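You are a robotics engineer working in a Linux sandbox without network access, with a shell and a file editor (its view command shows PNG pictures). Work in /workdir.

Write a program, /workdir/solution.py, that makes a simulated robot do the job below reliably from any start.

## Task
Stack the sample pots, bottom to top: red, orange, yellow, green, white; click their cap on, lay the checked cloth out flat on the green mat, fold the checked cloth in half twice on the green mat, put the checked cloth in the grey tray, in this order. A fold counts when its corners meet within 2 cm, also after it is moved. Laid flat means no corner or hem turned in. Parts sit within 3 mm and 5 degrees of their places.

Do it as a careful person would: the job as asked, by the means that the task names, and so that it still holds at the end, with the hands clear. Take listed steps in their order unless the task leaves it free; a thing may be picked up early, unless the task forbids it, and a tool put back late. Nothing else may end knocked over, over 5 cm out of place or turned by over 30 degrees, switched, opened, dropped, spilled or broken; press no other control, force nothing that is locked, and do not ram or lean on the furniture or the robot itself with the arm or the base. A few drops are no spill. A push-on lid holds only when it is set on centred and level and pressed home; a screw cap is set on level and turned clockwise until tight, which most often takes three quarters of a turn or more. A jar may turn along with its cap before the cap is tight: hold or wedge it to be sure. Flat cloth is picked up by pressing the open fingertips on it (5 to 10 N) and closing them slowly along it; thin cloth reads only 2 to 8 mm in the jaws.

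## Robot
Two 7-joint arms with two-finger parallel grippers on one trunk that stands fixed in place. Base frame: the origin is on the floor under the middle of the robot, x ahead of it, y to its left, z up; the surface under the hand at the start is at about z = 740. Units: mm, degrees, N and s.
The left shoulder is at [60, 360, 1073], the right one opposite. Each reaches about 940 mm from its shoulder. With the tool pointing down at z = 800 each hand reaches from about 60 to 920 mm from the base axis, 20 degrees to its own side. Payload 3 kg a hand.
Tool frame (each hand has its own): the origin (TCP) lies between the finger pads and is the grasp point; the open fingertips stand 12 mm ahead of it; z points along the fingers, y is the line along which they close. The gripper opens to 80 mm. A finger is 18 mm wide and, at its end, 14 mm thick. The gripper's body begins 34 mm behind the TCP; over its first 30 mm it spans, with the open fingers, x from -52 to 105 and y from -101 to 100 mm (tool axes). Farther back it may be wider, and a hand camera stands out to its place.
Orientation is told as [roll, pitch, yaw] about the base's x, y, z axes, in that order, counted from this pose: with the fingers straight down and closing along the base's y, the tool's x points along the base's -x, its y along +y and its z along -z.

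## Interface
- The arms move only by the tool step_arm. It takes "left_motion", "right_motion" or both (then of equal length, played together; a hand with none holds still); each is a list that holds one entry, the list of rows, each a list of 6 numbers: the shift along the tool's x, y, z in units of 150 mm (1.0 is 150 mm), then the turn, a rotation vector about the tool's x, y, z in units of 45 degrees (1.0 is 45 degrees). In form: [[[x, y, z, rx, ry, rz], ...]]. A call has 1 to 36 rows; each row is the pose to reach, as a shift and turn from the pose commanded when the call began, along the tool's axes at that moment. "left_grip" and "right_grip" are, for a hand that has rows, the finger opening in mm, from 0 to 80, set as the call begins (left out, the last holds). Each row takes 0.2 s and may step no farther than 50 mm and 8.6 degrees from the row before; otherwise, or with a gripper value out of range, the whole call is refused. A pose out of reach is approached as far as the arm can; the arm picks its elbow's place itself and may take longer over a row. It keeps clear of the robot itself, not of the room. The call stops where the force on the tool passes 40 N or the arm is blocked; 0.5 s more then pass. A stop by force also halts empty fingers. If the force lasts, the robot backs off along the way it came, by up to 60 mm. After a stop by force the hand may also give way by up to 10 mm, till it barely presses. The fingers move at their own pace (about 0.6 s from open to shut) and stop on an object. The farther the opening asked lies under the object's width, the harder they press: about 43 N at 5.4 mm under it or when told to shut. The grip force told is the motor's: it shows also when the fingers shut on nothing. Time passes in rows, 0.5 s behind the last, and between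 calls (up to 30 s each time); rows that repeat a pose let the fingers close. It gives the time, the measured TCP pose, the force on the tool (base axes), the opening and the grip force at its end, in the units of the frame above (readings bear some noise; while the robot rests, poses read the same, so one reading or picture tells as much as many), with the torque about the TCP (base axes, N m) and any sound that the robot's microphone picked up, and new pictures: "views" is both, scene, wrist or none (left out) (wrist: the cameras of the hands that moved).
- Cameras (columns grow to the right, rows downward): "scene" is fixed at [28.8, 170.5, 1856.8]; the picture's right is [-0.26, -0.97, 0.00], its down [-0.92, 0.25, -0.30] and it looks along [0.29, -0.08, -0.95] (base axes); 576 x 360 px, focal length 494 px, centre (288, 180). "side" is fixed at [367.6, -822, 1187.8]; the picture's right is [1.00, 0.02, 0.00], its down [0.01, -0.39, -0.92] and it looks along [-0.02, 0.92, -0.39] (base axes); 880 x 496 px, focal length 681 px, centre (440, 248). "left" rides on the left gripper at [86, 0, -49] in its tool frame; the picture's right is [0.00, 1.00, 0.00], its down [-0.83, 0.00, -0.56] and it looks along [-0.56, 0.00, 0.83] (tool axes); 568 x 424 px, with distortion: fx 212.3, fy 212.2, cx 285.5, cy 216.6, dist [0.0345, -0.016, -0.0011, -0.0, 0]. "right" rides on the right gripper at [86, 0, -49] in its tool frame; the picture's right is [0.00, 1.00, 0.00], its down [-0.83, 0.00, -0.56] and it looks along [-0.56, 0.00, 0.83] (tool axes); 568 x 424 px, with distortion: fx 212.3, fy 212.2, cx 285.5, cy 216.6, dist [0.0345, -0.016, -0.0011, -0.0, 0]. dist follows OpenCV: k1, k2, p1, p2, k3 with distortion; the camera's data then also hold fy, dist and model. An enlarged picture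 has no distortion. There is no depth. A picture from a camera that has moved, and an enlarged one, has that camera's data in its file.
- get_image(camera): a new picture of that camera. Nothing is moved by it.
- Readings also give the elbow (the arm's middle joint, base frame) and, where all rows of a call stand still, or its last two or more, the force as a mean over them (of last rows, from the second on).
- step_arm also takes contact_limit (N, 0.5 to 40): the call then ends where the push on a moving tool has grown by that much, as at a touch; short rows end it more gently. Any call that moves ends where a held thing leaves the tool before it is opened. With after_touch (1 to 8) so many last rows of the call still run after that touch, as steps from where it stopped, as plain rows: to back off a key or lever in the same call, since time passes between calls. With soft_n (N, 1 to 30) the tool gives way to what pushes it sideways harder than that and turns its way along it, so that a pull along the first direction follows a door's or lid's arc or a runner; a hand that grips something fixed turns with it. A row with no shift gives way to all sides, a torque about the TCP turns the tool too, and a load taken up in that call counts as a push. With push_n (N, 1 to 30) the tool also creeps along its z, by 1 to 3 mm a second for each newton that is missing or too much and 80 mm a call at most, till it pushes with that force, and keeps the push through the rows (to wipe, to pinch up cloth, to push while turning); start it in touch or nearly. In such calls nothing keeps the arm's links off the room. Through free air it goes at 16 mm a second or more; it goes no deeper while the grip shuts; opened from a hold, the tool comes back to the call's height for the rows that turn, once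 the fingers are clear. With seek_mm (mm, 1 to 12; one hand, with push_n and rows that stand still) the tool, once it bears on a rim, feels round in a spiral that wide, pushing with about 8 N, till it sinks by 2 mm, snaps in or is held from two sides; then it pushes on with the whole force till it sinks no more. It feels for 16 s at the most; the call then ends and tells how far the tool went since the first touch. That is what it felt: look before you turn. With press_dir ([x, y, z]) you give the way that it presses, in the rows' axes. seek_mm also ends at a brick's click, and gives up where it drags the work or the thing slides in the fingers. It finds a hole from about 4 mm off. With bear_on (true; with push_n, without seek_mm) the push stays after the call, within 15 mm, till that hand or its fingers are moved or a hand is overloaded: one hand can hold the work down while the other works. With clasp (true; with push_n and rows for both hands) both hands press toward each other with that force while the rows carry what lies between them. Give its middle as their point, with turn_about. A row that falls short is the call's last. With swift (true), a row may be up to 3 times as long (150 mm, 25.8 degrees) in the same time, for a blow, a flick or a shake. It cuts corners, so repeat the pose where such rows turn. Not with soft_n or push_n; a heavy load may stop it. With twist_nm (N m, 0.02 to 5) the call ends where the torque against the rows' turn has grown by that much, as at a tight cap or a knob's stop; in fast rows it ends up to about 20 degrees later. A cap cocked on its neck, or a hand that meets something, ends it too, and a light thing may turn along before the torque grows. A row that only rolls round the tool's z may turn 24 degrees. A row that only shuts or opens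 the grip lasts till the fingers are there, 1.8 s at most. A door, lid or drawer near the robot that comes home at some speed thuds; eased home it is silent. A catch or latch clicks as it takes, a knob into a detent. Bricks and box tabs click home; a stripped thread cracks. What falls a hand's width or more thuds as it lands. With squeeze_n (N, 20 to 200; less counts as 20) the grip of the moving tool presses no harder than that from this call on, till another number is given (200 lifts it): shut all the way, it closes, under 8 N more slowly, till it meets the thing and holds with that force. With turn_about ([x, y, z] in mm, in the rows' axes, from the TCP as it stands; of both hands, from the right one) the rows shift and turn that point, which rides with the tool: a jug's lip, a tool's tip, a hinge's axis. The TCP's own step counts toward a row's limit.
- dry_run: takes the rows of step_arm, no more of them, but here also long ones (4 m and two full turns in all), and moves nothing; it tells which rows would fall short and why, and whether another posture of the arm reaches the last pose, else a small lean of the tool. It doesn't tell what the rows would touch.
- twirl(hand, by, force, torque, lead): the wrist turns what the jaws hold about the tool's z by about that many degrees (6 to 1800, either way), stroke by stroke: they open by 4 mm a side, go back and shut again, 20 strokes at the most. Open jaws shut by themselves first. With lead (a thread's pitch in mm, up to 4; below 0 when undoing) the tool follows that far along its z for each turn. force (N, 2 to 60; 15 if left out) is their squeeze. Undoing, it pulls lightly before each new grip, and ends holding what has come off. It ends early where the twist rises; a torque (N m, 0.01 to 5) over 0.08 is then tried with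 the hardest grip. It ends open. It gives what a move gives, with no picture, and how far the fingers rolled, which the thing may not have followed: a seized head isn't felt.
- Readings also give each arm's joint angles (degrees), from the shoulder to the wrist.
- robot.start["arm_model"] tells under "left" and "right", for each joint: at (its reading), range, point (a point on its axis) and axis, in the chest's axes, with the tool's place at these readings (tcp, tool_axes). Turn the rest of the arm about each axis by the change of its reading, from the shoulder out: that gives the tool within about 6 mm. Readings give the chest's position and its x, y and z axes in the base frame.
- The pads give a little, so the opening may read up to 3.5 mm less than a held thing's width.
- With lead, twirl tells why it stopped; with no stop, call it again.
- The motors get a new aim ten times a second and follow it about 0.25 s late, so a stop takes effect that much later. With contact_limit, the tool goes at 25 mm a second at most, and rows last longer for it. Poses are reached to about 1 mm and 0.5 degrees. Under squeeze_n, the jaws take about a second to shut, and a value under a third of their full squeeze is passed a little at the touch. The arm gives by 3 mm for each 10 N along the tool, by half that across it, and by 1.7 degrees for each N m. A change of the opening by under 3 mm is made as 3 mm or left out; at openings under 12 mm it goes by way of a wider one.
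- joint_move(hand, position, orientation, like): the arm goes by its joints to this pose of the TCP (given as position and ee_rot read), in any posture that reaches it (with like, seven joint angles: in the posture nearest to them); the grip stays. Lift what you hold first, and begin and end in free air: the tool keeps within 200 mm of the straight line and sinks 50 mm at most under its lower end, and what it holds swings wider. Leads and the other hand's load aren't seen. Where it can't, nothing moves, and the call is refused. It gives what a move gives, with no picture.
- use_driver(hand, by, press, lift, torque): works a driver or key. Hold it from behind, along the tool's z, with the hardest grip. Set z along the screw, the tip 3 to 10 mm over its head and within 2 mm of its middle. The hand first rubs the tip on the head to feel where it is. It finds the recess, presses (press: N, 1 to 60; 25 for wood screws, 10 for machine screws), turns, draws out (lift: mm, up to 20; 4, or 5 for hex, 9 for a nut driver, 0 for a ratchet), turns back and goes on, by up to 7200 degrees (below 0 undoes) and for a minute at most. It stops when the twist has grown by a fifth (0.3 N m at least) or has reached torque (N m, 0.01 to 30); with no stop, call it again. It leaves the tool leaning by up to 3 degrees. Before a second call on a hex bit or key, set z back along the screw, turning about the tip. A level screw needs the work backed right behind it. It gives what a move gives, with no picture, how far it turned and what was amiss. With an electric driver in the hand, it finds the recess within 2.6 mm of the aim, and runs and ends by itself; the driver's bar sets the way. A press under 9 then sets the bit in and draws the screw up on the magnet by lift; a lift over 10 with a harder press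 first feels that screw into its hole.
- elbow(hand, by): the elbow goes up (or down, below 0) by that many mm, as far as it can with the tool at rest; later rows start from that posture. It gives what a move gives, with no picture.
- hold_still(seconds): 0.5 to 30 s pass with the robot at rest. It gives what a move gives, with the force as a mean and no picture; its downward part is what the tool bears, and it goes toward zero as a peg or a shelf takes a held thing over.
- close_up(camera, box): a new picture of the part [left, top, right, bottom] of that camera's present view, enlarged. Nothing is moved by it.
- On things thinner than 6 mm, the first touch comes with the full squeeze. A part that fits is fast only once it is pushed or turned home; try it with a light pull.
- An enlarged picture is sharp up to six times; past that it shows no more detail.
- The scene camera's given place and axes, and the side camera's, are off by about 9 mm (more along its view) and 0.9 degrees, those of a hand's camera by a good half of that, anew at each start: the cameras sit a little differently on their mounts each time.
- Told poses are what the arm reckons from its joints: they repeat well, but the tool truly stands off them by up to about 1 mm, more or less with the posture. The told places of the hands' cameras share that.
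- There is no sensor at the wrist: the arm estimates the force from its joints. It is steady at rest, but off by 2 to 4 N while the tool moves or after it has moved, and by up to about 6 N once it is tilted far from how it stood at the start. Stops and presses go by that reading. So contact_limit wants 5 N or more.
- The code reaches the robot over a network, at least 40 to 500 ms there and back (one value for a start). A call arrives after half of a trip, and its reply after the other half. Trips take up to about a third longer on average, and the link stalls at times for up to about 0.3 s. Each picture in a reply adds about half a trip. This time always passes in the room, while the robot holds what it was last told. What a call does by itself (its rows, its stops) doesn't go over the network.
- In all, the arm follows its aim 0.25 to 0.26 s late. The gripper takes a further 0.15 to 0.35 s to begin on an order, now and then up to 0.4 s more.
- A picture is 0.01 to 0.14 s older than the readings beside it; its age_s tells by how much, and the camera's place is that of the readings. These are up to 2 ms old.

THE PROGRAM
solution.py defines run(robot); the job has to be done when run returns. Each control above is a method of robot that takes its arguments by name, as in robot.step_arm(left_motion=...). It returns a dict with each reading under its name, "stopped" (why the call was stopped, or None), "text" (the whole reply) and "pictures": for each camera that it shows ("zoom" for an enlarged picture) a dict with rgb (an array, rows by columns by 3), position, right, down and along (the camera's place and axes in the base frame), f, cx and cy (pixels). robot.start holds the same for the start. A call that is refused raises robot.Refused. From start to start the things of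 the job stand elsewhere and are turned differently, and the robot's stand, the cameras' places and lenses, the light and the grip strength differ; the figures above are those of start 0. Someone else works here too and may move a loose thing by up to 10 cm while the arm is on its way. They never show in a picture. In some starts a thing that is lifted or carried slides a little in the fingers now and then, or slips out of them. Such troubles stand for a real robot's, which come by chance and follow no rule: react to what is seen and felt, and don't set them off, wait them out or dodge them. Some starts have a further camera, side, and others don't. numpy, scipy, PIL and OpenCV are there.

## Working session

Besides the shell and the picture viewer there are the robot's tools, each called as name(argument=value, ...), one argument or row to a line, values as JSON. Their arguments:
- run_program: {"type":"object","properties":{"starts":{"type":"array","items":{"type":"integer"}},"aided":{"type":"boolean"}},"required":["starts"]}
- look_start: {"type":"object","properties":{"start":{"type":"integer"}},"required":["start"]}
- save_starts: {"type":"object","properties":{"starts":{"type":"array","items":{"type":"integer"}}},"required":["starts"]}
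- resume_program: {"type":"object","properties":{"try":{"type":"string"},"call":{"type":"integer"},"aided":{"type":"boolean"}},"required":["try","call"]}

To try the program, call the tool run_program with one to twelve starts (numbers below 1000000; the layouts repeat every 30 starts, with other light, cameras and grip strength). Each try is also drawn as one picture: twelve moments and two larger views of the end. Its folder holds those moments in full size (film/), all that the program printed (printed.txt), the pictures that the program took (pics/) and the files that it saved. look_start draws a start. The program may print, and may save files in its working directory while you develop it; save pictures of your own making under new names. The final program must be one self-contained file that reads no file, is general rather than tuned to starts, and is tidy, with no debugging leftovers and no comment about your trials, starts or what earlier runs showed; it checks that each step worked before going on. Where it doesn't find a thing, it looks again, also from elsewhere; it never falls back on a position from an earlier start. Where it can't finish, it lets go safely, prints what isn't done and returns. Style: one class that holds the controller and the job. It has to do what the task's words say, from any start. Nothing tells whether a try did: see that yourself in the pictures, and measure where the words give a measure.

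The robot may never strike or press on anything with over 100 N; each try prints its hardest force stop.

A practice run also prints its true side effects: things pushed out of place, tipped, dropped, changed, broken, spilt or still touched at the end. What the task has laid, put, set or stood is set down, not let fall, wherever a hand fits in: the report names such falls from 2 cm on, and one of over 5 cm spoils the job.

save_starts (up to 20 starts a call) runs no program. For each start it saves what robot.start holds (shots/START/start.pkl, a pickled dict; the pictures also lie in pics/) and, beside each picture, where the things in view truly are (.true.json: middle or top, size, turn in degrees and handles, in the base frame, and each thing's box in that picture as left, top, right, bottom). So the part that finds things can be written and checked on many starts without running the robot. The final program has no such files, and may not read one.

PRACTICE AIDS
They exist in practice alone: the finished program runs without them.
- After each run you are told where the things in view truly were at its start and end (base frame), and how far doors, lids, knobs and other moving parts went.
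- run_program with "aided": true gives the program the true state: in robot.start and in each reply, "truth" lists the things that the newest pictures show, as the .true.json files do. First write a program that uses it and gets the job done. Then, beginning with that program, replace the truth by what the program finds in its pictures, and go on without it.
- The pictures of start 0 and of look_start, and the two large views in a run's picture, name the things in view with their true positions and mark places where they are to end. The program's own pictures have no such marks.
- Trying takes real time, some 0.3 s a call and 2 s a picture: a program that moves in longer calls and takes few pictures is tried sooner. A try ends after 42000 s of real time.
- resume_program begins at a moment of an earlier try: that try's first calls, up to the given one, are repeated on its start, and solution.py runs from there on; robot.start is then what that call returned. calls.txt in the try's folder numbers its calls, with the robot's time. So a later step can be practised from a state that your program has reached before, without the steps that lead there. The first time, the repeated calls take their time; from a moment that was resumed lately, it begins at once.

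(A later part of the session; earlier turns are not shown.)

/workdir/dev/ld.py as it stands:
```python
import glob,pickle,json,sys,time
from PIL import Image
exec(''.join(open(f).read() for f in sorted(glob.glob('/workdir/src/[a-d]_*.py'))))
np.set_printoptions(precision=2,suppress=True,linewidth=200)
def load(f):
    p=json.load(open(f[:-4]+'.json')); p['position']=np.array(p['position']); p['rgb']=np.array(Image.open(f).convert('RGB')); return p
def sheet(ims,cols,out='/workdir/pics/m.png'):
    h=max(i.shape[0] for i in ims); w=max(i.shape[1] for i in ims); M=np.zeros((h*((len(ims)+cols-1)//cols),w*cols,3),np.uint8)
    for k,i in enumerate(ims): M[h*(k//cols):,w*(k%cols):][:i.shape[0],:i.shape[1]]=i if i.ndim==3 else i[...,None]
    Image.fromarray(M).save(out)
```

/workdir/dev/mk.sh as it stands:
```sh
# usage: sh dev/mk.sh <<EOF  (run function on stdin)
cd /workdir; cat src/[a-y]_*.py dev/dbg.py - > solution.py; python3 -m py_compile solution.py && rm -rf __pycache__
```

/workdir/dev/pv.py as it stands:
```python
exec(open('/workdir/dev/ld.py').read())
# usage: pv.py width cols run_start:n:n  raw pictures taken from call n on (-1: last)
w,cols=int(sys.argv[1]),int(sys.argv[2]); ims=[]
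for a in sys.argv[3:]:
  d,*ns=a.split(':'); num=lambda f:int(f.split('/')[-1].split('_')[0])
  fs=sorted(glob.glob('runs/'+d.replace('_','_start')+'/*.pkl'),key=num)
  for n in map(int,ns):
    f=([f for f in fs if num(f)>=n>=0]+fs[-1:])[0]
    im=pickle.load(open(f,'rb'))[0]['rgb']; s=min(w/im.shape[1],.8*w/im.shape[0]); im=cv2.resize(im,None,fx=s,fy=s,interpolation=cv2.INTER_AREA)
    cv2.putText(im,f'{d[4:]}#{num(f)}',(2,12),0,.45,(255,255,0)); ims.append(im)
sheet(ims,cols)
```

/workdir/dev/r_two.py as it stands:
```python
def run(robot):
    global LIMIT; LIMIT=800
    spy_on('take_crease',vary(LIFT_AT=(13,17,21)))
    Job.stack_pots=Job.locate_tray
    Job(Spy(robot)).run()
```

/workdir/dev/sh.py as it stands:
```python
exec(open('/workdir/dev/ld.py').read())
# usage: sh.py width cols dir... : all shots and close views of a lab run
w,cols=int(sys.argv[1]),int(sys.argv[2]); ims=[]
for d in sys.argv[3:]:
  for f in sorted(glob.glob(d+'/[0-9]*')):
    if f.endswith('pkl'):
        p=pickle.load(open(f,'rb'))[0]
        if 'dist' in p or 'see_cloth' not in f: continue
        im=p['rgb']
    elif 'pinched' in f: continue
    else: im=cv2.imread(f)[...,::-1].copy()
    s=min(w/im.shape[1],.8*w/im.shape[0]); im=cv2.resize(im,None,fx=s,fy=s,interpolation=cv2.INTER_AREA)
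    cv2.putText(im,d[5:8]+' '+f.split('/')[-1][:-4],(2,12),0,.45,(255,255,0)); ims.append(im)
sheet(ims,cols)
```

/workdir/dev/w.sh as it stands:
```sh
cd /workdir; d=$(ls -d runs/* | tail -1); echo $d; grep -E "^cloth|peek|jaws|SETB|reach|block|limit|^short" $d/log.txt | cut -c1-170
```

```bash
cd /workdir && d=$(ls -d runs/* | tail -1); python3 dev/f3.py $d; sh dev/w.sh; python3 dev/sh.py 400 3 $d
```

```text
095 153 LIFT_AT 19 L [172 182 171 172] y [ 8 18 19 18] [24 24 26 27] 12.2 4.3 [28 24 23 24] hang [152 166 156 148] end [-4  8  0 -4] [ 0 -2  0  2] m 12
runs/095_start153
cloth 1.025 [421 411 357 359] 0.996 [10, 5, 4] [[649, 35, 742], [295, 33, 741], [291, 439, 747], [631, 443, 750]] 1.0 top750 d[340, 354, 406, 408, 530, 539]
jaws LIFT_AT 19
jaws 2.3 2.6
peek pinched [305 236 756] [[648, 52, 742], [294, 49, 741], [290, 426, 746], [635, 425, 750]] 0.92 top760 d[345, 354, 373, 377, 507, 517]
peek hang [209  66 882] [[201, 406, 679], [204, 56, 680], [176, 55, 689], [180, 397, 696]] 0.09 top885 d[28, 29, 342, 342, 350, 352]
cloth 0.522 [211 210 360 359] 0.995 [5, 4, 3] [[611, 408, 741], [288, 266, 741], [287, 265, 747], [606, 395, 752]] 0.51 top752 d[6, 17, 343, 344, 352, 354]
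jaws LIFT_AT 19
peek pressed [[590, 397, 741], [311, 278, 741], [311, 277, 746], [585, 384, 752]] 0.44 top770 d[5, 17, 293, 294, 303, 303]
jaws 12.2 4.3
peek pinched [520 161 758] [[591, 393, 741], [309, 275, 741], [309, 274, 747], [582, 381, 752]] 0.44 top773 d[6, 18, 293, 293, 305, 306]
peek hang [210 235 847] [[203, 250, 681], [184, 253, 692], [178, 256, 699], [212, 243, 695]] 0.07 top856 d[9, 18, 22, 29, 31, 36]
cloth 0.271 [212 212 186 182] 1.001 [6, 3, 3] [[333, 249, 745], [340, 252, 746], [344, 254, 752], [345, 251, 741]] 0.26 top754 d[7, 7, 7, 11, 12, 13]
```

View /workdir/pics/m.png

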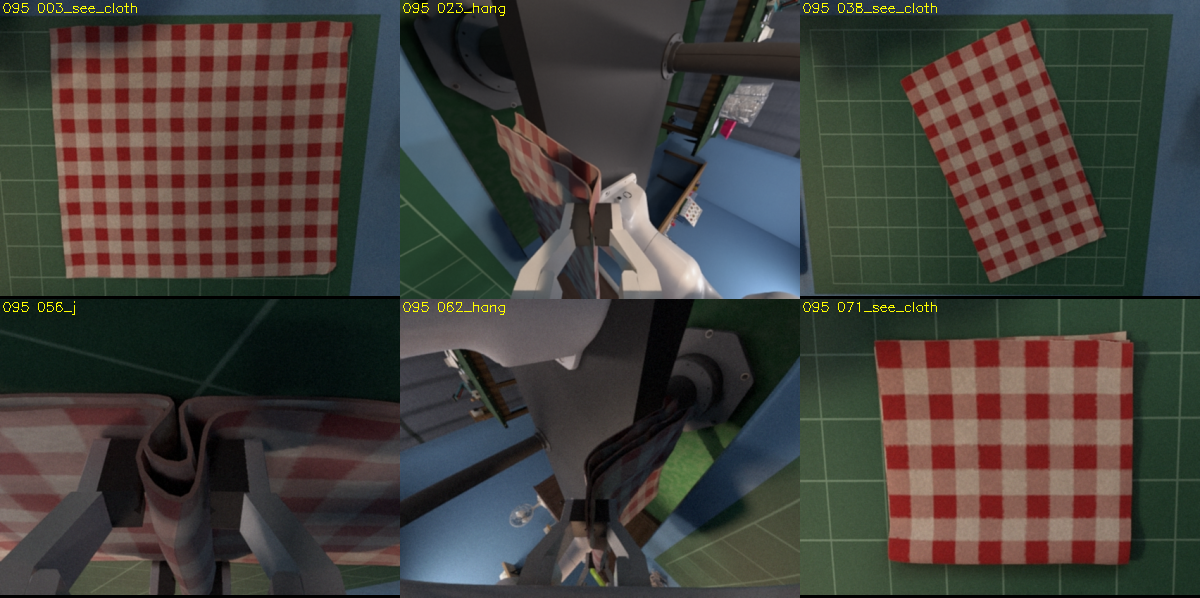

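```bash
cd /workdir && sed -i 's/(13,17,21)/(15,19,23)/' dev/r_two.py && sh dev/mk.sh < dev/r_two.py; df -h /workdir | tail -1
```

```text
/dev/vda        252G   11G   71G  13% /
```

run_program(
  starts=[161,162,163,164,165,166,167,168,169,180,181,183],
  aided=true,
)

```text
start 161: the program ran to its end; ended at 839 s after 418 calls; force stops 1, the hardest at 55 N; side effects: none; picture: runs/096_start161/film.png
truly, at the start (base frame, mm): red sample pot middle [389.0, 85.0, 760.0], turned 9.0 degrees; orange sample pot middle [332.0, -126.0, 760.0], turned 19.0 degrees; yellow sample pot middle [414.0, -115.0, 760.0], turned 77.0 degrees; green sample pot middle [395.0, -20.0, 760.0], turned -93.0 degrees; white sample pot middle [311.0, 87.0, 760.0], turned -88.0 degrees; black pot cap middle [297.0, 5.0, 748.0], turned 179.0 degrees; checked cloth middle [515.0, 342.0, 766.0], its own corners [[478.0, 311.0, 741.0], [527.0, 232.0, 744.0], [480.0, 369.0, 741.0], [504.0, 519.0, 741.0]], 18% lying open; green mat top [498.0, 395.0, 740.0], turned -90.0 degrees; grey tray top [573.0, -45.0, 744.0], turned -90.0 degrees; grey tray middle [573.0, -45.0, 755.0], turned -90.0 degrees
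truly, at the end (base frame, mm): red sample pot middle [364.0, 56.0, 760.0], turned 6.0 degrees; orange sample pot middle [332.0, -126.0, 760.0], turned 19.0 degrees; yellow sample pot middle [414.0, -115.0, 760.0], turned 77.0 degrees; green sample pot middle [395.0, -20.0, 760.0], turned -93.0 degrees; white sample pot middle [300.0, 84.0, 760.0], turned -88.0 degrees; black pot cap middle [297.0, 5.0, 748.0], turned 179.0 degrees; checked cloth middle [430.0, 309.0, 750.0], its own corners [[434.0, 362.0, 743.0], [539.0, 244.0, 747.0], [513.0, 125.0, 747.0], [472.0, 472.0, 754.0]], 37% lying open; green mat top [498.0, 395.0, 740.0], turned -90.0 degrees; grey tray top [573.0, -45.0, 744.0], turned -90.0 degrees; grey tray middle [573.0, -45.0, 755.0], turned -90.0 degrees; yellow t-shirt middle [391.0, 845.0, 770.0], its own corners (two of the hem, then the upper outer ends) [[314.0, 866.0, 742.0], [380.0, 816.0, 744.0], [379.0, 759.0, 741.0], [336.0, 934.0, 741.0]], the middle of its top edge [490.0, 820.0, 749.0], 17% lying open
Stopped, because practice time is over. Not done: laying out and folding the cloth, and putting it in the tray.

start 162: the program ran to its end; ended at 813 s after 439 calls; force stops 0; side effects: none; picture: runs/096_start162/film.png
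truly, at the start (base frame, mm): red sample pot middle [380.0, -41.0, 760.0], turned -5.0 degrees; orange sample pot middle [320.0, -222.0, 760.0], turned -92.0 degrees; yellow sample pot middle [400.0, -261.0, 760.0], turned 175.0 degrees; green sample pot middle [391.0, -147.0, 760.0], turned -163.0 degrees; white sample pot middle [264.0, -24.0, 760.0], turned -32.0 degrees; black pot cap middle [298.0, -110.0, 748.0], turned -164.0 degrees; checked cloth middle [447.0, 318.0, 761.0], its own corners [[433.0, 281.0, 741.0], [499.0, 214.0, 741.0], [414.0, 279.0, 747.0], [380.0, 484.0, 741.0]], 18% lying open; green mat top [498.0, 295.0, 740.0], turned -90.0 degrees; grey tray top [573.0, -145.0, 744.0], turned -90.0 degrees; grey tray middle [573.0, -145.0, 755.0], turned -90.0 degrees
truly, at the end (base frame, mm): red sample pot middle [380.0, -41.0, 760.0], turned -5.0 degrees; orange sample pot middle [320.0, -222.0, 760.0], turned -92.0 degrees; yellow sample pot middle [400.0, -261.0, 760.0], turned 175.0 degrees; green sample pot middle [391.0, -147.0, 760.0], turned -163.0 degrees; white sample pot middle [264.0, -24.0, 760.0], turned -32.0 degrees; black pot cap middle [298.0, -110.0, 748.0], turned -164.0 degrees; checked cloth middle [457.0, 264.0, 742.0], its own corners [[640.0, 60.0, 741.0], [314.0, 86.0, 754.0], [278.0, 462.0, 755.0], [595.0, 448.0, 741.0]], 96% lying open; green mat top [498.0, 295.0, 740.0], turned -90.0 degrees; grey tray top [573.0, -145.0, 744.0], turned -90.0 degrees; grey tray middle [573.0, -145.0, 755.0], turned -90.0 degrees; yellow t-shirt middle [391.0, 745.0, 770.0], its own corners (two of the hem, then the upper outer ends) [[314.0, 766.0, 742.0], [380.0, 716.0, 744.0], [379.0, 659.0, 741.0], [336.0, 834.0, 741.0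]], the middle of its top edge [490.0, 720.0, 749.0], 17% lying open
Stopped, because practice time is over. Not done: laying out and folding the cloth, and putting it in the tray.

start 163: the program ran to its end; ended at 816 s after 435 calls; force stops 3, the hardest at 63 N; side effects: none; picture: runs/096_start163/film.png
truly, at the start (base frame, mm): red sample pot middle [400.0, -21.0, 760.0], turned -39.0 degrees; orange sample pot middle [317.0, -235.0, 760.0], turned -104.0 degrees; yellow sample pot middle [407.0, -229.0, 760.0], turned -97.0 degrees; green sample pot middle [372.0, -146.0, 760.0], turned -90.0 degrees; white sample pot middle [297.0, -1.0, 760.0], turned -86.0 degrees; black pot cap middle [286.0, -140.0, 748.0], turned 157.0 degrees; checked cloth middle [414.0, 301.0, 761.0], its own corners [[395.0, 262.0, 741.0], [483.0, 210.0, 741.0], [353.0, 311.0, 741.0], [399.0, 489.0, 743.0]], 24% lying open; green mat top [498.0, 295.0, 740.0], turned -90.0 degrees; grey tray top [573.0, -145.0, 744.0], turned -90.0 degrees; grey tray middle [573.0, -145.0, 755.0], turned -90.0 degrees; yellow t-shirt middle [391.0, 745.0, 770.0], its own corners (two of the hem, then the upper outer ends) [[314.0, 766.0, 742.0], [380.0, 716.0, 744.0], [379.0, 659.0, 741.0], [336.0, 834.0, 741.0]], the middle of its top edge [490.0, 720.0, 749.0], 17% lying open
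truly, at the end (base frame, mm): red sample pot middle [400.0, -21.0, 760.0], turned -38.0 degrees; orange sample pot middle [317.0, -235.0, 760.0], turned -104.0 degrees; yellow sample pot middle [407.0, -229.0, 760.0], turned -97.0 degrees; green sample pot middle [372.0, -146.0, 760.0], turned -90.0 degrees; white sample pot middle [297.0, -1.0, 760.0], turned -86.0 degrees; black pot cap middle [286.0, -140.0, 748.0], turned 157.0 degrees; checked cloth middle [629.0, 342.0, 761.0], its own corners [[561.0, 318.0, 741.0], [569.0, 377.0, 763.0], [571.0, 388.0, 756.0], [587.0, 334.0, 741.0]], 14% lying open; green mat top [498.0, 295.0, 740.0], turned -90.0 degrees; grey tray top [573.0, -145.0, 744.0], turned -90.0 degrees; grey tray middle [573.0, -145.0, 755.0], turned -90.0 degrees; yellow t-shirt middle [391.0, 745.0, 770.0], its own corners (two of the hem, then the upper outer ends) [[314.0, 766.0, 742.0], [380.0, 716.0, 744.0], [379.0, 659.0, 741.0], [336.0, 834.0, 741.0]], the middle of its top edge [490.0, 720.0, 749.0], 17% lying open
Stopped, because practice time is over. Not done: laying out and folding the cloth, and putting it in the tray.

start 164: the program ran to its end; ended at 849 s after 416 calls; force stops 0; side effects: none; picture: runs/096_start164/film.png
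truly, at the start (base frame, mm): red sample pot middle [393.0, -24.0, 760.0], turned 72.0 degrees; orange sample pot middle [284.0, -234.0, 760.0], turned -117.0 degrees; yellow sample pot middle [373.0, -226.0, 760.0], turned -122.0 degrees; green sample pot middle [397.0, -140.0, 760.0], turned -72.0 degrees; white sample pot middle [296.0, -12.0, 760.0], turned 74.0 degrees; black pot cap middle [298.0, -103.0, 748.0], turned -93.0 degrees; checked cloth middle [452.0, 273.0, 762.0], its own corners [[420.0, 243.0, 741.0], [486.0, 171.0, 741.0], [420.0, 292.0, 787.0], [402.0, 444.0, 742.0]], 19% lying open; green mat top [498.0, 295.0, 740.0], turned -90.0 degrees; grey tray top [573.0, -145.0, 744.0], turned -90.0 degrees; grey tray middle [573.0, -145.0, 755.0], turned -90.0 degrees; yellow t-shirt middle [391.0, 745.0, 770.0], its own corners (two of the hem, then the upper outer ends) [[314.0, 766.0, 742.0], [380.0, 716.0, 744.0], [379.0, 659.0, 741.0], [336.0, 834.0, 741.0]], the middle of its top edge [490.0, 720.0, 749.0], 17% lying open
truly, at the end (base frame, mm): red sample pot middle [393.0, -24.0, 760.0], turned 72.0 degrees; orange sample pot middle [284.0, -234.0, 760.0], turned -117.0 degrees; yellow sample pot middle [373.0, -226.0, 760.0], turned -122.0 degrees; green sample pot middle [397.0, -140.0, 760.0], turned -72.0 degrees; white sample pot middle [296.0, -12.0, 760.0], turned 74.0 degrees; black pot cap middle [298.0, -103.0, 748.0], turned -93.0 degrees; checked cloth middle [471.0, 262.0, 741.0], its own corners [[644.0, 57.0, 741.0], [318.0, 78.0, 750.0], [297.0, 462.0, 750.0], [632.0, 460.0, 749.0]], 98% lying open; green mat top [498.0, 295.0, 740.0], turned -90.0 degrees; grey tray top [573.0, -145.0, 744.0], turned -90.0 degrees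; grey tray middle [573.0, -145.0, 755.0], turned -90.0 degrees; yellow t-shirt middle [391.0, 745.0, 770.0], its own corners (two of the hem, then the upper outer ends) [[314.0, 766.0, 742.0], [380.0, 716.0, 744.0], [379.0, 659.0, 741.0], [336.0, 834.0, 741.0]], the middle of its top edge [490.0, 720.0, 749.0], 17% lying open
Stopped, because practice time is over. Not done: laying out and folding the cloth, and putting it in the tray.

start 165: the program ran to its end; ended at 842 s after 493 calls; force stops 0; side effects: none; picture: runs/096_start165/film.png
truly, at the start (base frame, mm): red sample pot middle [401.0, -118.0, 760.0], turned -76.0 degrees; orange sample pot middle [314.0, -325.0, 760.0], turned -94.0 degrees; yellow sample pot middle [399.0, -311.0, 760.0], turned -105.0 degrees; green sample pot middle [391.0, -213.0, 760.0], turned -176.0 degrees; white sample pot middle [299.0, -105.0, 760.0], turned 33.0 degrees; black pot cap middle [300.0, -225.0, 748.0], turned 90.0 degrees; checked cloth middle [437.0, 205.0, 765.0], its own corners [[424.0, 166.0, 741.0], [497.0, 114.0, 742.0], [389.0, 197.0, 773.0], [390.0, 382.0, 741.0]], 18% lying open; green mat top [498.0, 195.0, 740.0], turned -90.0 degrees; grey tray top [573.0, -245.0, 744.0], turned -90.0 degrees; grey tray middle [573.0, -245.0, 755.0], turned -90.0 degrees
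truly, at the end (base frame, mm): red sample pot middle [401.0, -118.0, 760.0], turned -76.0 degrees; orange sample pot middle [314.0, -325.0, 760.0], turned -94.0 degrees; yellow sample pot middle [399.0, -311.0, 760.0], turned -105.0 degrees; green sample pot middle [391.0, -213.0, 760.0], turned -176.0 degrees; white sample pot middle [299.0, -105.0, 760.0], turned 33.0 degrees; black pot cap middle [300.0, -225.0, 748.0], turned 90.0 degrees; checked cloth middle [472.0, 260.0, 742.0], its own corners [[305.0, 48.0, 751.0], [641.0, 78.0, 741.0], [634.0, 471.0, 741.0], [308.0, 432.0, 749.0]], 98% lying open; green mat top [498.0, 195.0, 740.0], turned -90.0 degrees; grey tray top [573.0, -245.0, 744.0], turned -90.0 degrees; grey tray middle [573.0, -245.0, 755.0], turned -90.0 degrees; yellow t-shirt middle [392.0, 644.0, 770.0], its own corners (two of the hem, then the upper outer ends) [[314.0, 665.0, 742.0], [380.0, 616.0, 744.0], [379.0, 559.0, 741.0], [337.0, 734.0, 741.0]], the middle of its top edge [490.0, 620.0, 749.0], 17% lying open
Stopped, because practice time is over. Not done: laying out and folding the cloth, and putting it in the tray.

start 166: the program ran to its end; ended at 937 s after 412 calls; force stops 0; side effects: none; picture: runs/096_start166/film.png
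truly, at the start (base frame, mm): red sample pot middle [397.0, -31.0, 760.0], turned -163.0 degrees; orange sample pot middle [289.0, -220.0, 760.0], turned -153.0 degrees; yellow sample pot middle [384.0, -217.0, 760.0], turned -90.0 degrees; green sample pot middle [391.0, -137.0, 760.0], turned -91.0 degrees; white sample pot middle [282.0, -48.0, 760.0], turned 66.0 degrees; black pot cap middle [309.0, -134.0, 748.0], turned 173.0 degrees; checked cloth middle [507.0, 256.0, 763.0], its own corners [[469.0, 210.0, 741.0], [535.0, 159.0, 741.0], [453.0, 227.0, 758.0], [422.0, 380.0, 741.0]], 19% lying open; green mat top [498.0, 295.0, 740.0], turned -90.0 degrees; grey tray top [573.0, -145.0, 744.0], turned -90.0 degrees; grey tray middle [573.0, -145.0, 755.0], turned -90.0 degrees
truly, at the end (base frame, mm): red sample pot middle [397.0, -31.0, 760.0], turned -163.0 degrees; orange sample pot middle [289.0, -220.0, 760.0], turned -153.0 degrees; yellow sample pot middle [384.0, -217.0, 760.0], turned -90.0 degrees; green sample pot middle [391.0, -137.0, 760.0], turned -91.0 degrees; white sample pot middle [282.0, -48.0, 760.0], turned 66.0 degrees; black pot cap middle [309.0, -134.0, 748.0], turned 173.0 degrees; checked cloth middle [392.0, 234.0, 755.0], its own corners [[370.0, 169.0, 741.0], [536.0, 193.0, 778.0], [402.0, 196.0, 751.0], [294.0, 338.0, 741.0]], 23% lying open; green mat top [498.0, 295.0, 740.0], turned -90.0 degrees; grey tray top [573.0, -145.0, 744.0], turned -90.0 degrees; grey tray middle [573.0, -145.0, 755.0], turned -90.0 degrees; yellow t-shirt middle [392.0, 744.0, 770.0], its own corners (two of the hem, then the upper outer ends) [[314.0, 765.0, 742.0], [380.0, 716.0, 744.0], [379.0, 659.0, 741.0], [337.0, 834.0, 741.0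]], the middle of its top edge [490.0, 720.0, 749.0], 17% lying open
Stopped, because practice time is over. Not done: laying out and folding the cloth, and putting it in the tray.

start 167: the program ran to its end; ended at 814 s after 446 calls; force stops 1, the hardest at 50 N; side effects: none; picture: runs/096_start167/film.png
truly, at the start (base frame, mm): red sample pot middle [358.0, 24.0, 760.0], turned 55.0 degrees; orange sample pot middle [312.0, -261.0, 760.0], turned -86.0 degrees; yellow sample pot middle [401.0, -260.0, 760.0], turned 1.0 degrees; green sample pot middle [390.0, -76.0, 760.0], turned 138.0 degrees; white sample pot middle [299.0, -64.0, 760.0], turned 115.0 degrees; black pot cap middle [351.0, -174.0, 748.0], turned 33.0 degrees; checked cloth middle [454.0, 192.0, 763.0], its own corners [[422.0, 160.0, 741.0], [488.0, 89.0, 752.0], [403.0, 173.0, 741.0], [408.0, 360.0, 741.0]], 18% lying open; green mat top [498.0, 245.0, 740.0], turned -90.0 degrees; grey tray top [573.0, -195.0, 744.0], turned -90.0 degrees; grey tray middle [573.0, -195.0, 755.0], turned -90.0 degrees
truly, at the end (base frame, mm): red sample pot middle [329.0, -10.0, 760.0], turned 70.0 degrees; orange sample pot middle [312.0, -261.0, 760.0], turned -86.0 degrees; yellow sample pot middle [401.0, -260.0, 760.0], turned 1.0 degrees; green sample pot middle [390.0, -76.0, 760.0], turned 138.0 degrees; white sample pot middle [299.0, -64.0, 760.0], turned 115.0 degrees; black pot cap middle [351.0, -174.0, 748.0], turned 33.0 degrees; checked cloth middle [428.0, 157.0, 743.0], its own corners [[347.0, 254.0, 741.0], [357.0, 246.0, 765.0], [341.0, 251.0, 744.0], [340.0, 251.0, 742.0]], 26% lying open; green mat top [498.0, 245.0, 740.0], turned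 -90.0 degrees; grey tray top [573.0, -195.0, 744.0], turned -90.0 degrees; grey tray middle [573.0, -195.0, 755.0], turned -90.0 degrees; yellow t-shirt middle [391.0, 695.0, 770.0], its own corners (two of the hem, then the upper outer ends) [[314.0, 716.0, 742.0], [380.0, 666.0, 744.0], [379.0, 609.0, 741.0], [336.0, 784.0, 741.0]], the middle of its top edge [490.0, 670.0, 749.0], 17% lying open
Stopped, because practice time is over. Not done: laying out and folding the cloth, and putting it in the tray.

start 168: the program ran to its end; ended at 836 s after 474 calls; force stops 3, the hardest at 56 N; side effects: none; picture: runs/096_start168/film.png
truly, at the start (base frame, mm): red sample pot middle [409.0, -18.0, 760.0], turned -89.0 degrees; orange sample pot middle [302.0, -277.0, 760.0], turned -150.0 degrees; yellow sample pot middle [396.0, -226.0, 760.0], turned 165.0 degrees; green sample pot middle [368.0, -137.0, 760.0], turned -38.0 degrees; white sample pot middle [307.0, -9.0, 760.0], turned -45.0 degrees; black pot cap middle [274.0, -120.0, 748.0], turned 140.0 degrees; checked cloth middle [413.0, 290.0, 766.0], its own corners [[378.0, 261.0, 741.0], [457.0, 185.0, 741.0], [371.0, 227.0, 756.0], [360.0, 468.0, 741.0]], 18% lying open; green mat top [498.0, 295.0, 740.0], turned -90.0 degrees; grey tray top [573.0, -145.0, 744.0], turned -90.0 degrees; grey tray middle [573.0, -145.0, 755.0], turned -90.0 degrees
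truly, at the end (base frame, mm): red sample pot middle [409.0, -18.0, 760.0], turned -89.0 degrees; orange sample pot middle [302.0, -277.0, 760.0], turned -150.0 degrees; yellow sample pot middle [396.0, -226.0, 760.0], turned 165.0 degrees; green sample pot middle [368.0, -137.0, 760.0], turned -38.0 degrees; white sample pot middle [300.0, -15.0, 760.0], turned -48.0 degrees; black pot cap middle [274.0, -120.0, 748.0], turned 140.0 degrees; checked cloth middle [462.0, 235.0, 748.0], its own corners [[491.0, 63.0, 741.0], [519.0, 177.0, 778.0], [224.0, 303.0, 736.0], [553.0, 402.0, 746.0]], 53% lying open; green mat top [498.0, 295.0, 740.0], turned -90.0 degrees; grey tray top [573.0, -145.0, 744.0], turned -90.0 degrees; grey tray middle [573.0, -145.0, 755.0], turned -90.0 degrees; yellow t-shirt middle [391.0, 745.0, 770.0], its own corners (two of the hem, then the upper outer ends) [[314.0, 766.0, 742.0], [380.0, 716.0, 744.0], [379.0, 659.0, 741.0], [336.0, 834.0, 741.0]], the middle of its top edge [490.0, 720.0, 749.0], 17% lying open
Stopped, because practice time is over. Not done: laying out and folding the cloth, and putting it in the tray.

start 169: the program ran to its end; ended at 842 s after 378 calls; force stops 0; side effects: none; picture: runs/096_start169/film.png
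truly, at the start (base frame, mm): red sample pot middle [381.0, 46.0, 760.0], turned -79.0 degrees; orange sample pot middle [320.0, -136.0, 760.0], turned -97.0 degrees; yellow sample pot middle [410.0, -118.0, 760.0], turned 92.0 degrees; green sample pot middle [381.0, -33.0, 760.0], turned -94.0 degrees; white sample pot middle [299.0, 30.0, 760.0], turned 19.0 degrees; black pot cap middle [305.0, -48.0, 748.0], turned -99.0 degrees; checked cloth middle [419.0, 318.0, 766.0], its own corners [[392.0, 267.0, 741.0], [475.0, 218.0, 742.0], [384.0, 277.0, 785.0], [322.0, 428.0, 741.0]], 16% lying open; green mat top [498.0, 395.0, 740.0], turned -90.0 degrees; grey tray top [573.0, -45.0, 744.0], turned -90.0 degrees; grey tray middle [573.0, -45.0, 755.0], turned -90.0 degrees
truly, at the end (base frame, mm): red sample pot middle [381.0, 46.0, 760.0], turned -79.0 degrees; orange sample pot middle [320.0, -136.0, 760.0], turned -97.0 degrees; yellow sample pot middle [410.0, -118.0, 760.0], turned 92.0 degrees; green sample pot middle [381.0, -33.0, 760.0], turned -94.0 degrees; white sample pot middle [299.0, 30.0, 760.0], turned 19.0 degrees; black pot cap middle [305.0, -48.0, 748.0], turned -99.0 degrees; checked cloth middle [437.0, 294.0, 752.0], its own corners [[355.0, 436.0, 742.0], [587.0, 393.0, 741.0], [376.0, 235.0, 743.0], [510.0, 249.0, 786.0]], 39% lying open; green mat top [498.0, 395.0, 740.0], turned -90.0 degrees; grey tray top [573.0, -45.0, 744.0], turned -90.0 degrees; grey tray middle [573.0, -45.0, 755.0], turned -90.0 degrees; yellow t-shirt middle [391.0, 845.0, 770.0], its own corners (two of the hem, then the upper outer ends) [[314.0, 866.0, 742.0], [380.0, 816.0, 744.0], [379.0, 759.0, 741.0], [336.0, 934.0, 741.0]], the middle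 of its top edge [490.0, 820.0, 749.0], 17% lying open
Stopped, because practice time is over. Not done: laying out and folding the cloth, and putting it in the tray.

start 180: the program ran to its end; ended at 881 s after 499 calls; force stops 0; side effects: none; picture: runs/096_start180/film.png
truly, at the start (base frame, mm): red sample pot middle [400.0, -55.0, 760.0], turned -60.0 degrees; orange sample pot middle [297.0, -209.0, 760.0], turned -106.0 degrees; yellow sample pot middle [384.0, -254.0, 760.0], turned -172.0 degrees; green sample pot middle [391.0, -165.0, 760.0], turned -12.0 degrees; white sample pot middle [306.0, -25.0, 760.0], turned -89.0 degrees; black pot cap middle [299.0, -120.0, 748.0], turned -164.0 degrees; checked cloth middle [445.0, 252.0, 763.0], its own corners [[419.0, 197.0, 741.0], [488.0, 141.0, 741.0], [401.0, 228.0, 800.0], [364.0, 399.0, 741.0]], 19% lying open; green mat top [498.0, 295.0, 740.0], turned -90.0 degrees; grey tray top [573.0, -145.0, 744.0], turned -90.0 degrees; grey tray middle [573.0, -145.0, 755.0], turned -90.0 degrees
truly, at the end (base frame, mm): red sample pot middle [400.0, -55.0, 760.0], turned -60.0 degrees; orange sample pot middle [297.0, -209.0, 760.0], turned -106.0 degrees; yellow sample pot middle [384.0, -254.0, 760.0], turned -172.0 degrees; green sample pot middle [391.0, -165.0, 760.0], turned -12.0 degrees; white sample pot middle [306.0, -25.0, 760.0], turned -89.0 degrees; black pot cap middle [299.0, -120.0, 748.0], turned -164.0 degrees; checked cloth middle [435.0, 232.0, 750.0], its own corners [[362.0, 438.0, 762.0], [504.0, 178.0, 747.0], [526.0, 148.0, 742.0], [450.0, 99.0, 741.0]], 27% lying open; green mat top [498.0, 295.0, 740.0], turned -90.0 degrees; grey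 tray top [573.0, -145.0, 744.0], turned -90.0 degrees; grey tray middle [573.0, -145.0, 755.0], turned -90.0 degrees; yellow t-shirt middle [391.0, 745.0, 770.0], its own corners (two of the hem, then the upper outer ends) [[314.0, 766.0, 742.0], [380.0, 716.0, 744.0], [379.0, 659.0, 741.0], [336.0, 834.0, 741.0]], the middle of its top edge [490.0, 720.0, 749.0], 17% lying open
Stopped, because practice time is over. Not done: laying out and folding the cloth, and putting it in the tray.

start 181: the program ran to its end; ended at 830 s after 462 calls; force stops 0; side effects: none; picture: runs/096_start181/film.png
truly, at the start (base frame, mm): red sample pot middle [408.0, -1.0, 760.0], turned -73.0 degrees; orange sample pot middle [286.0, -239.0, 760.0], turned -174.0 degrees; yellow sample pot middle [363.0, -256.0, 760.0], turned 92.0 degrees; green sample pot middle [403.0, -148.0, 760.0], turned -98.0 degrees; white sample pot middle [304.0, -26.0, 760.0], turned -91.0 degrees; black pot cap middle [321.0, -100.0, 748.0], turned -170.0 degrees; checked cloth middle [503.0, 198.0, 765.0], its own corners [[478.0, 144.0, 742.0], [548.0, 99.0, 743.0], [448.0, 193.0, 741.0], [447.0, 354.0, 741.0]], 17% lying open; green mat top [498.0, 295.0, 740.0], turned -90.0 degrees; grey tray top [573.0, -145.0, 744.0], turned -90.0 degrees; grey tray middle [573.0, -145.0, 755.0], turned -90.0 degrees
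truly, at the end (base frame, mm): red sample pot middle [408.0, -2.0, 760.0], turned -74.0 degrees; orange sample pot middle [286.0, -239.0, 760.0], turned -174.0 degrees; yellow sample pot middle [363.0, -256.0, 760.0], turned 92.0 degrees; green sample pot middle [403.0, -148.0, 760.0], turned -98.0 degrees; white sample pot middle [304.0, -26.0, 760.0], turned -91.0 degrees; black pot cap middle [321.0, -100.0, 748.0], turned -170.0 degrees; checked cloth middle [458.0, 277.0, 742.0], its own corners [[624.0, 489.0, 741.0], [319.0, 432.0, 754.0], [298.0, 66.0, 749.0], [635.0, 87.0, 741.0]], 97% lying open; green mat top [498.0, 295.0, 740.0], turned -90.0 degrees; grey tray top [573.0, -145.0, 744.0], turned -90.0 degrees; grey tray middle [573.0, -145.0, 755.0], turned -90.0 degrees; yellow t-shirt middle [392.0, 744.0, 770.0], its own corners (two of the hem, then the upper outer ends) [[314.0, 765.0, 742.0], [380.0, 716.0, 744.0], [379.0, 659.0, 741.0], [337.0, 834.0, 741.0]], the middle of its top edge [490.0, 720.0, 749.0], 17% lying open
Stopped, because practice time is over. Not done: laying out and folding the cloth, and putting it in the tray.

start 183: the program ran to its end; ended at 838 s after 384 calls; force stops 0; side effects: none; picture: runs/096_start183/film.png
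truly, at the start (base frame, mm): red sample pot middle [404.0, -155.0, 760.0], turned -146.0 degrees; orange sample pot middle [307.0, -307.0, 760.0], turned 158.0 degrees; yellow sample pot middle [388.0, -306.0, 760.0], turned -86.0 degrees; green sample pot middle [391.0, -233.0, 760.0], turned -90.0 degrees; white sample pot middle [314.0, -147.0, 760.0], turned 46.0 degrees; black pot cap middle [311.0, -230.0, 748.0], turned 179.0 degrees; checked cloth middle [459.0, 93.0, 766.0], its own corners [[442.0, 54.0, 741.0], [490.0, -5.0, 743.0], [411.0, 74.0, 766.0], [412.0, 249.0, 741.0]], 16% lying open; green mat top [498.0, 195.0, 740.0], turned -90.0 degrees; grey tray top [573.0, -245.0, 744.0], turned -90.0 degrees; grey tray middle [573.0, -245.0, 755.0], turned -90.0 degrees
truly, at the end (base frame, mm): red sample pot middle [404.0, -155.0, 760.0], turned -146.0 degrees; orange sample pot middle [307.0, -307.0, 760.0], turned 158.0 degrees; yellow sample pot middle [388.0, -306.0, 760.0], turned -86.0 degrees; green sample pot middle [391.0, -233.0, 760.0], turned -90.0 degrees; white sample pot middle [314.0, -147.0, 760.0], turned 46.0 degrees; black pot cap middle [311.0, -230.0, 748.0], turned 179.0 degrees; checked cloth middle [493.0, 239.0, 744.0], its own corners [[302.0, 265.0, 741.0], [615.0, 385.0, 744.0], [616.0, 381.0, 745.0], [308.0, 265.0, 743.0]], 46% lying open; green mat top [498.0, 195.0, 740.0], turned -90.0 degrees; grey tray top [573.0, -245.0, 744.0], turned -90.0 degrees; grey tray middle [573.0, -245.0, 755.0], turned -90.0 degrees; yellow t-shirt middle [392.0, 644.0, 770.0], its own corners (two of the hem, then the upper outer ends) [[314.0, 665.0, 742.0], [380.0, 616.0, 744.0], [379.0, 559.0, 741.0], [337.0, 734.0, 741.0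]], the middle of its top edge [490.0, 620.0, 749.0], 17% lying open
Stopped, because practice time is over. Not done: laying out and folding the cloth, and putting it in the tray.
```

```bash
cd /workdir && python3 dev/ev.py runs/096_*; python3 dev/f3.py runs/096_*
```

```text
096_start161 |#24 (18) fl cast#41 (42) sp480 (54) fl sp383 (86) lay#93 sp368 (86) tips#124 #125! the cloth's edge is not where it was (86) tips#135 #136! the cloth's edge is not where it was (86) tips#146 #147! the cloth's edge is not where it was (86) fl #167gather:F55 cast#170 (51) (45) (52) sp481 (53) fl sp377 (89) dr (97) s s s s (98) s s (98) FOLD1#272 #297hang_and_trail:OOR (51) sf15 sf6 FOLD2#307 (27 m28) shake_out#341 (16 m27) fl cast#380 (30) (27) sp369 #410GIVEUP practice time is over
096_start162 |#24 (18) fl cast#54 (22) #58! no second corner came to lie open (18) fl cast#85 (26) #89! no second corner came to lie open (23) fl cast#117 (19) #121! no second corner came to lie open (17) fl cast#149 (18) #153! no second corner came to lie open (16) fl cast#181 (22) #185! no second corner came to lie open (15) fl cast#212 (18) #216! no second corner came to lie open (17) fl cast#243 (18) #247! no second corner came to lie open (17) fl cast#274 (37) sp448 (48) fl sp321 (83) fl sp366 (73) tips#346 sp337 (95) tips#376 sp369 (97) tips#408 sp369 #435GIVEUP practice time is over
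096_start163 |#24 (24) fl #37gather:F63 cast#41 #42park:F49 #42! stopped in row 2 (left hand): the force on (25) fl #60gather:F46 cast#64 (39) (54) (50) sp472 (63) fl sp412 (64) fl cast#140 (27) (40) (34) sp392 (76) tips#182 sp310 (94) lay#212 sp369 (99) s s s (99) s s (100) lay#269 sp369 (99) s s s (99) s s (99) FOLD1#323 (51) sf7 sf3 FOLD2#359 (26 m30) sf16 s (26 m30) sf16 dr (26 m30) sf17 shake_out#408 #430GIVEUP practice time is over
096_start164 |#24 (19) fl cast#42 (42) (53) sp481 (56) fl sp333 (95) fl sp378 (89) lay#122 sp369 (98) s s (98) s (98) FOLD1#168 (51) sf4 sf5 FOLD2#203 (27 m43) shake_out#236 (35) fl cast#275 (36) (40) sp479 (64) fl sp372 (90) lay#332 sp369 (99) s s (99) s s (99) tips#385 sp369 #412GIVEUP practice time is over
096_start165 |#24 (18) fl cast#41 #43carry:LEFT #43! stopped in row 11 (left hand): the held th (16) fl cast#67 (35) sp483 (50) fl #110stretch:LEFT sp375 #111! the cloth slipped out of a hand (25) fl cast#139 (38) (31) sp399 (86) lay#178 #195! the cloth slipped out of a hand (19) fl cast#220 (22) #224! no second corner came to lie open (23) fl cast#251 (15) #255! no second corner came to lie open (17) fl cast#282 (21) #286! no second corner came to lie open (20) fl cast#313 (30) (30) sp447 (44) fl sp354 (81) fl sp293 (67) fl cast#424 (40) (40) sp406 (84) lay#460 sp367 #489GIVEUP practice time is over
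096_start166 |#24 (19) fl cast#41 (39) (56) (47) (56) sp436 (81) dr (86) lay#100 sp369 (97) s s s (98) s s (98) dr (99) FOLD1#160 (51) sf7 sf10 FOLD2#196 (27 m33) shake_out#229 (19 m32) fl cast#268 (14) (18) #278! no second corner came to lie open (14) fl cast#306 (17) #310! no second corner came to lie open (16) fl cast#338 (17) #342! no second corner came to lie open (14) fl cast#369 (13) (28) (32) sp431 #404GIVEUP practice time is over
096_start167 |#24 (18) fl cast#42 (28) (40) sp418 (38) fl sp437 (33) fl cast#111 (42) (31) sp395 (71) lay#147 sp370 (99) FOLD1#174 (51) sf7 sf8 FOLD2#209 (27 m21) shake_out#243 (38) fl #278gather:F50 cast#281 (40) (51) sp481 (54) fl sp376 (77) lay#338 sp369 (99) s (99) FOLD1#373 (50) sf6 sf5 FOLD2#409 #442GIVEUP practice time is over
096_start168 |#24 (18) fl cast#41 (22) #45! no second corner came to lie open (15) fl cast#73 (36) sp481 (46) fl swap#102 #115gather:F51 sp289 (78) fl #139stretch:LEFT sp336 #140! the cloth slipped out of a hand (28) fl cast#166 (35) sp481 (52) fl swap#195 sp326 (56) fl sp321 (88) fl sp364 (74) tips#265 sp300 (85) tips#297 sp349 (87) tips#329 sp293 (88) lay#361 sp352 (89) fl cast#405 (41) (47) (36) sp482 (28) fl swap#446 #454gather:F56 #455gather:F45 sp354 #466GIVEUP practice time is over
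096_start169 |#24 (16) fl cast#41 (37) (32) sp397 (43) fl sp399 (40) fl sp453 (55) fl cast#139 (38) sp483 (50) fl sp331 (79) fl sp403 (63) fl sp482 (41) fl cast#273 (47) sp482 (49) fl sp312 (51) fl sp481 (46) fl sp363 #370GIVEUP practice time is over
096_start180 |#24 (19) fl cast#54 (27) #58! no second corner came to lie open (17) fl cast#97 (19) #101! no second corner came to lie open (19) fl cast#129 (41) sp480 (44) fl sp370 (78) dr (80) lay#190 sp368 (97) s s (97) s s s (97) lay#248 sp369 (100) s s (100) s (100) FOLD1#293 (52) shake_out#328 (35) fl cast#368 (38) (22) sp383 (41) fl sp322 (60) fl sp450 (33) fl cast#459 (47) (34) sp482 #490GIVEUP practice time is over
096_start181 |#24 (17) fl cast#42 (40) (57) (56) sp475 (68) fl sp447 (68) dr (71) lay#116 sp369 (98) s (98) s (98) lay#162 sp369 (99) s s s (99) s s s (99) FOLD1#219 (51) sf5 sf6 FOLD2#254 (27 m29) sf20 shake_out#288 (32) fl cast#326 (39) sp481 (56) fl sp319 (94) fl sp359 (85) lay#400 sp369 (99) tips#431 sp367 #458GIVEUP practice time is over
096_start183 |#24 (16) fl cast#41 (40) (56) (53) sp482 (63) fl sp438 (69) lay#107 sp368 (98) s s (99) s (99) dr (99) FOLD1#163 (52) shake_out#198 (24) fl cast#257 (24) sp450 (56) fl sp398 (90) lay#310 sp367 (99) s (99) FOLD1#347 #380GIVEUP practice time is over
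096 161 LIFT_AT 15 L [174 184 170 177] y [15 19 22  9] [25 25 28 28] 4.6 4.1 [28 27 28 29] hang [156 170 134 132] end [ 0 14 -8 -8] [-5 -8  9  4] m 27
096 163 LIFT_AT 15 L [178 172 180 172] y [14 19  6 21] [26 26 28 28] 4.7 3.9 [31 29 25 26] hang [158 156 161 144] end [ 0 -5 10 -5] [  3   7 -16   7] m 27
096 164 LIFT_AT 23 L [177 178 172 170] y [17 21 19 12] [23 19 25 24] 3.6 4.1 [30 16 28 29] hang [159 188 146 140] end [ -5  24  -7 -11] [  6 -20  10   4] m 42
096 166 LIFT_AT 15 L [169 187 165 178] y [17  2 17 16] [27 24 28 28] 4.0 3.7 [25 23 27 30] hang [156 176 160 141] end [ -6  14   0 -10] [  6 -10  -6  12] m 32
096 167 LIFT_AT 23 L [175 183 170 173] y [17 20 21 18] [19 19 24 24] 3.6 4.4 [26 21 20 27] hang [156 175 166 146] end [-8  9  8 -9] [ 2 -3 -6  7] m 21
096 167 LIFT_AT 23 L [180 178 172 161] y [13 16 20 12] [21 20 26 25] 3.9 4.1 [33 31 28 28] hang [160 162 160 142] 
096 181 LIFT_AT 19 L [172 181 167 173] y [11 17 19 22] [27 26 24 25] 4.5 3.9 [28 22 27 27] hang [153 175 149 146] end [-2 15 -6 -6] [ -2 -10   4   8] m 27
```

```bash
cd /workdir && cat dev/cs.py; python3 dev/pv.py 330 5 096_163:240:268:296:322 096_164:150:167:358:384:411 096_165:488 096_166:127:159 096_180:217:247:275:292 096_181:143:161:189:218:430:457 096_162:375:407:434
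```

```text
exec(open('/workdir/dev/ld.py').read())
# corner patches of flat states: near-right near-left far-right far-left
rows=[]
for d in sys.argv[1:]:
    last=None
    for f in sorted(glob.glob(d+'/*see_cloth.pkl'),key=lambda f:int(f.split('/')[-1].split('_')[0])):
        p,t,mat,_=pickle.load(open(f,'rb'))
        if 'dist' in p or t['checked cloth']['lies_open']<.95: continue
        c=find_cloth(p,mat)
        if c is None or not measures(c,*SPREAD): continue
        T=np.array(t['checked cloth']['own_corners']); ims=[]
        if last is not None and np.abs(T-last).max()<4: continue
        last=T
        for x,y in ((-1,-1),(-1,1),(1,-1),(1,1)):
            k,s=corner_frame(c,x,y); g=np.arange(-8,48,.7)
            im=colours_at(p,k+2*Z+g[:,None,None]*s[0]+g[:,None]*s[1])[0]; im=cv2.convertScaleAbs(im,alpha=220/np.percentile(im,98))
            q=T[apart(T,k).argmin()]; e=s@(q-k)
            cv2.circle(im,(int((e[1]+8)/.7),int((e[0]+8)/.7)),2,(0,255,255),-1); cv2.putText(im,f'z{q[2]-740:.0f}',(50,76),0,.4,(0,0,0)); ims.append(im)
        im=np.hstack(ims+[np.zeros((80,8,3),np.uint8)]); cv2.putText(im,f"{d[-3:]}#{f.split('/')[-1].split('_')[0]}",(1,9),0,.35,(255,255,0)); rows.append(im)
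sheet(rows,4)
```

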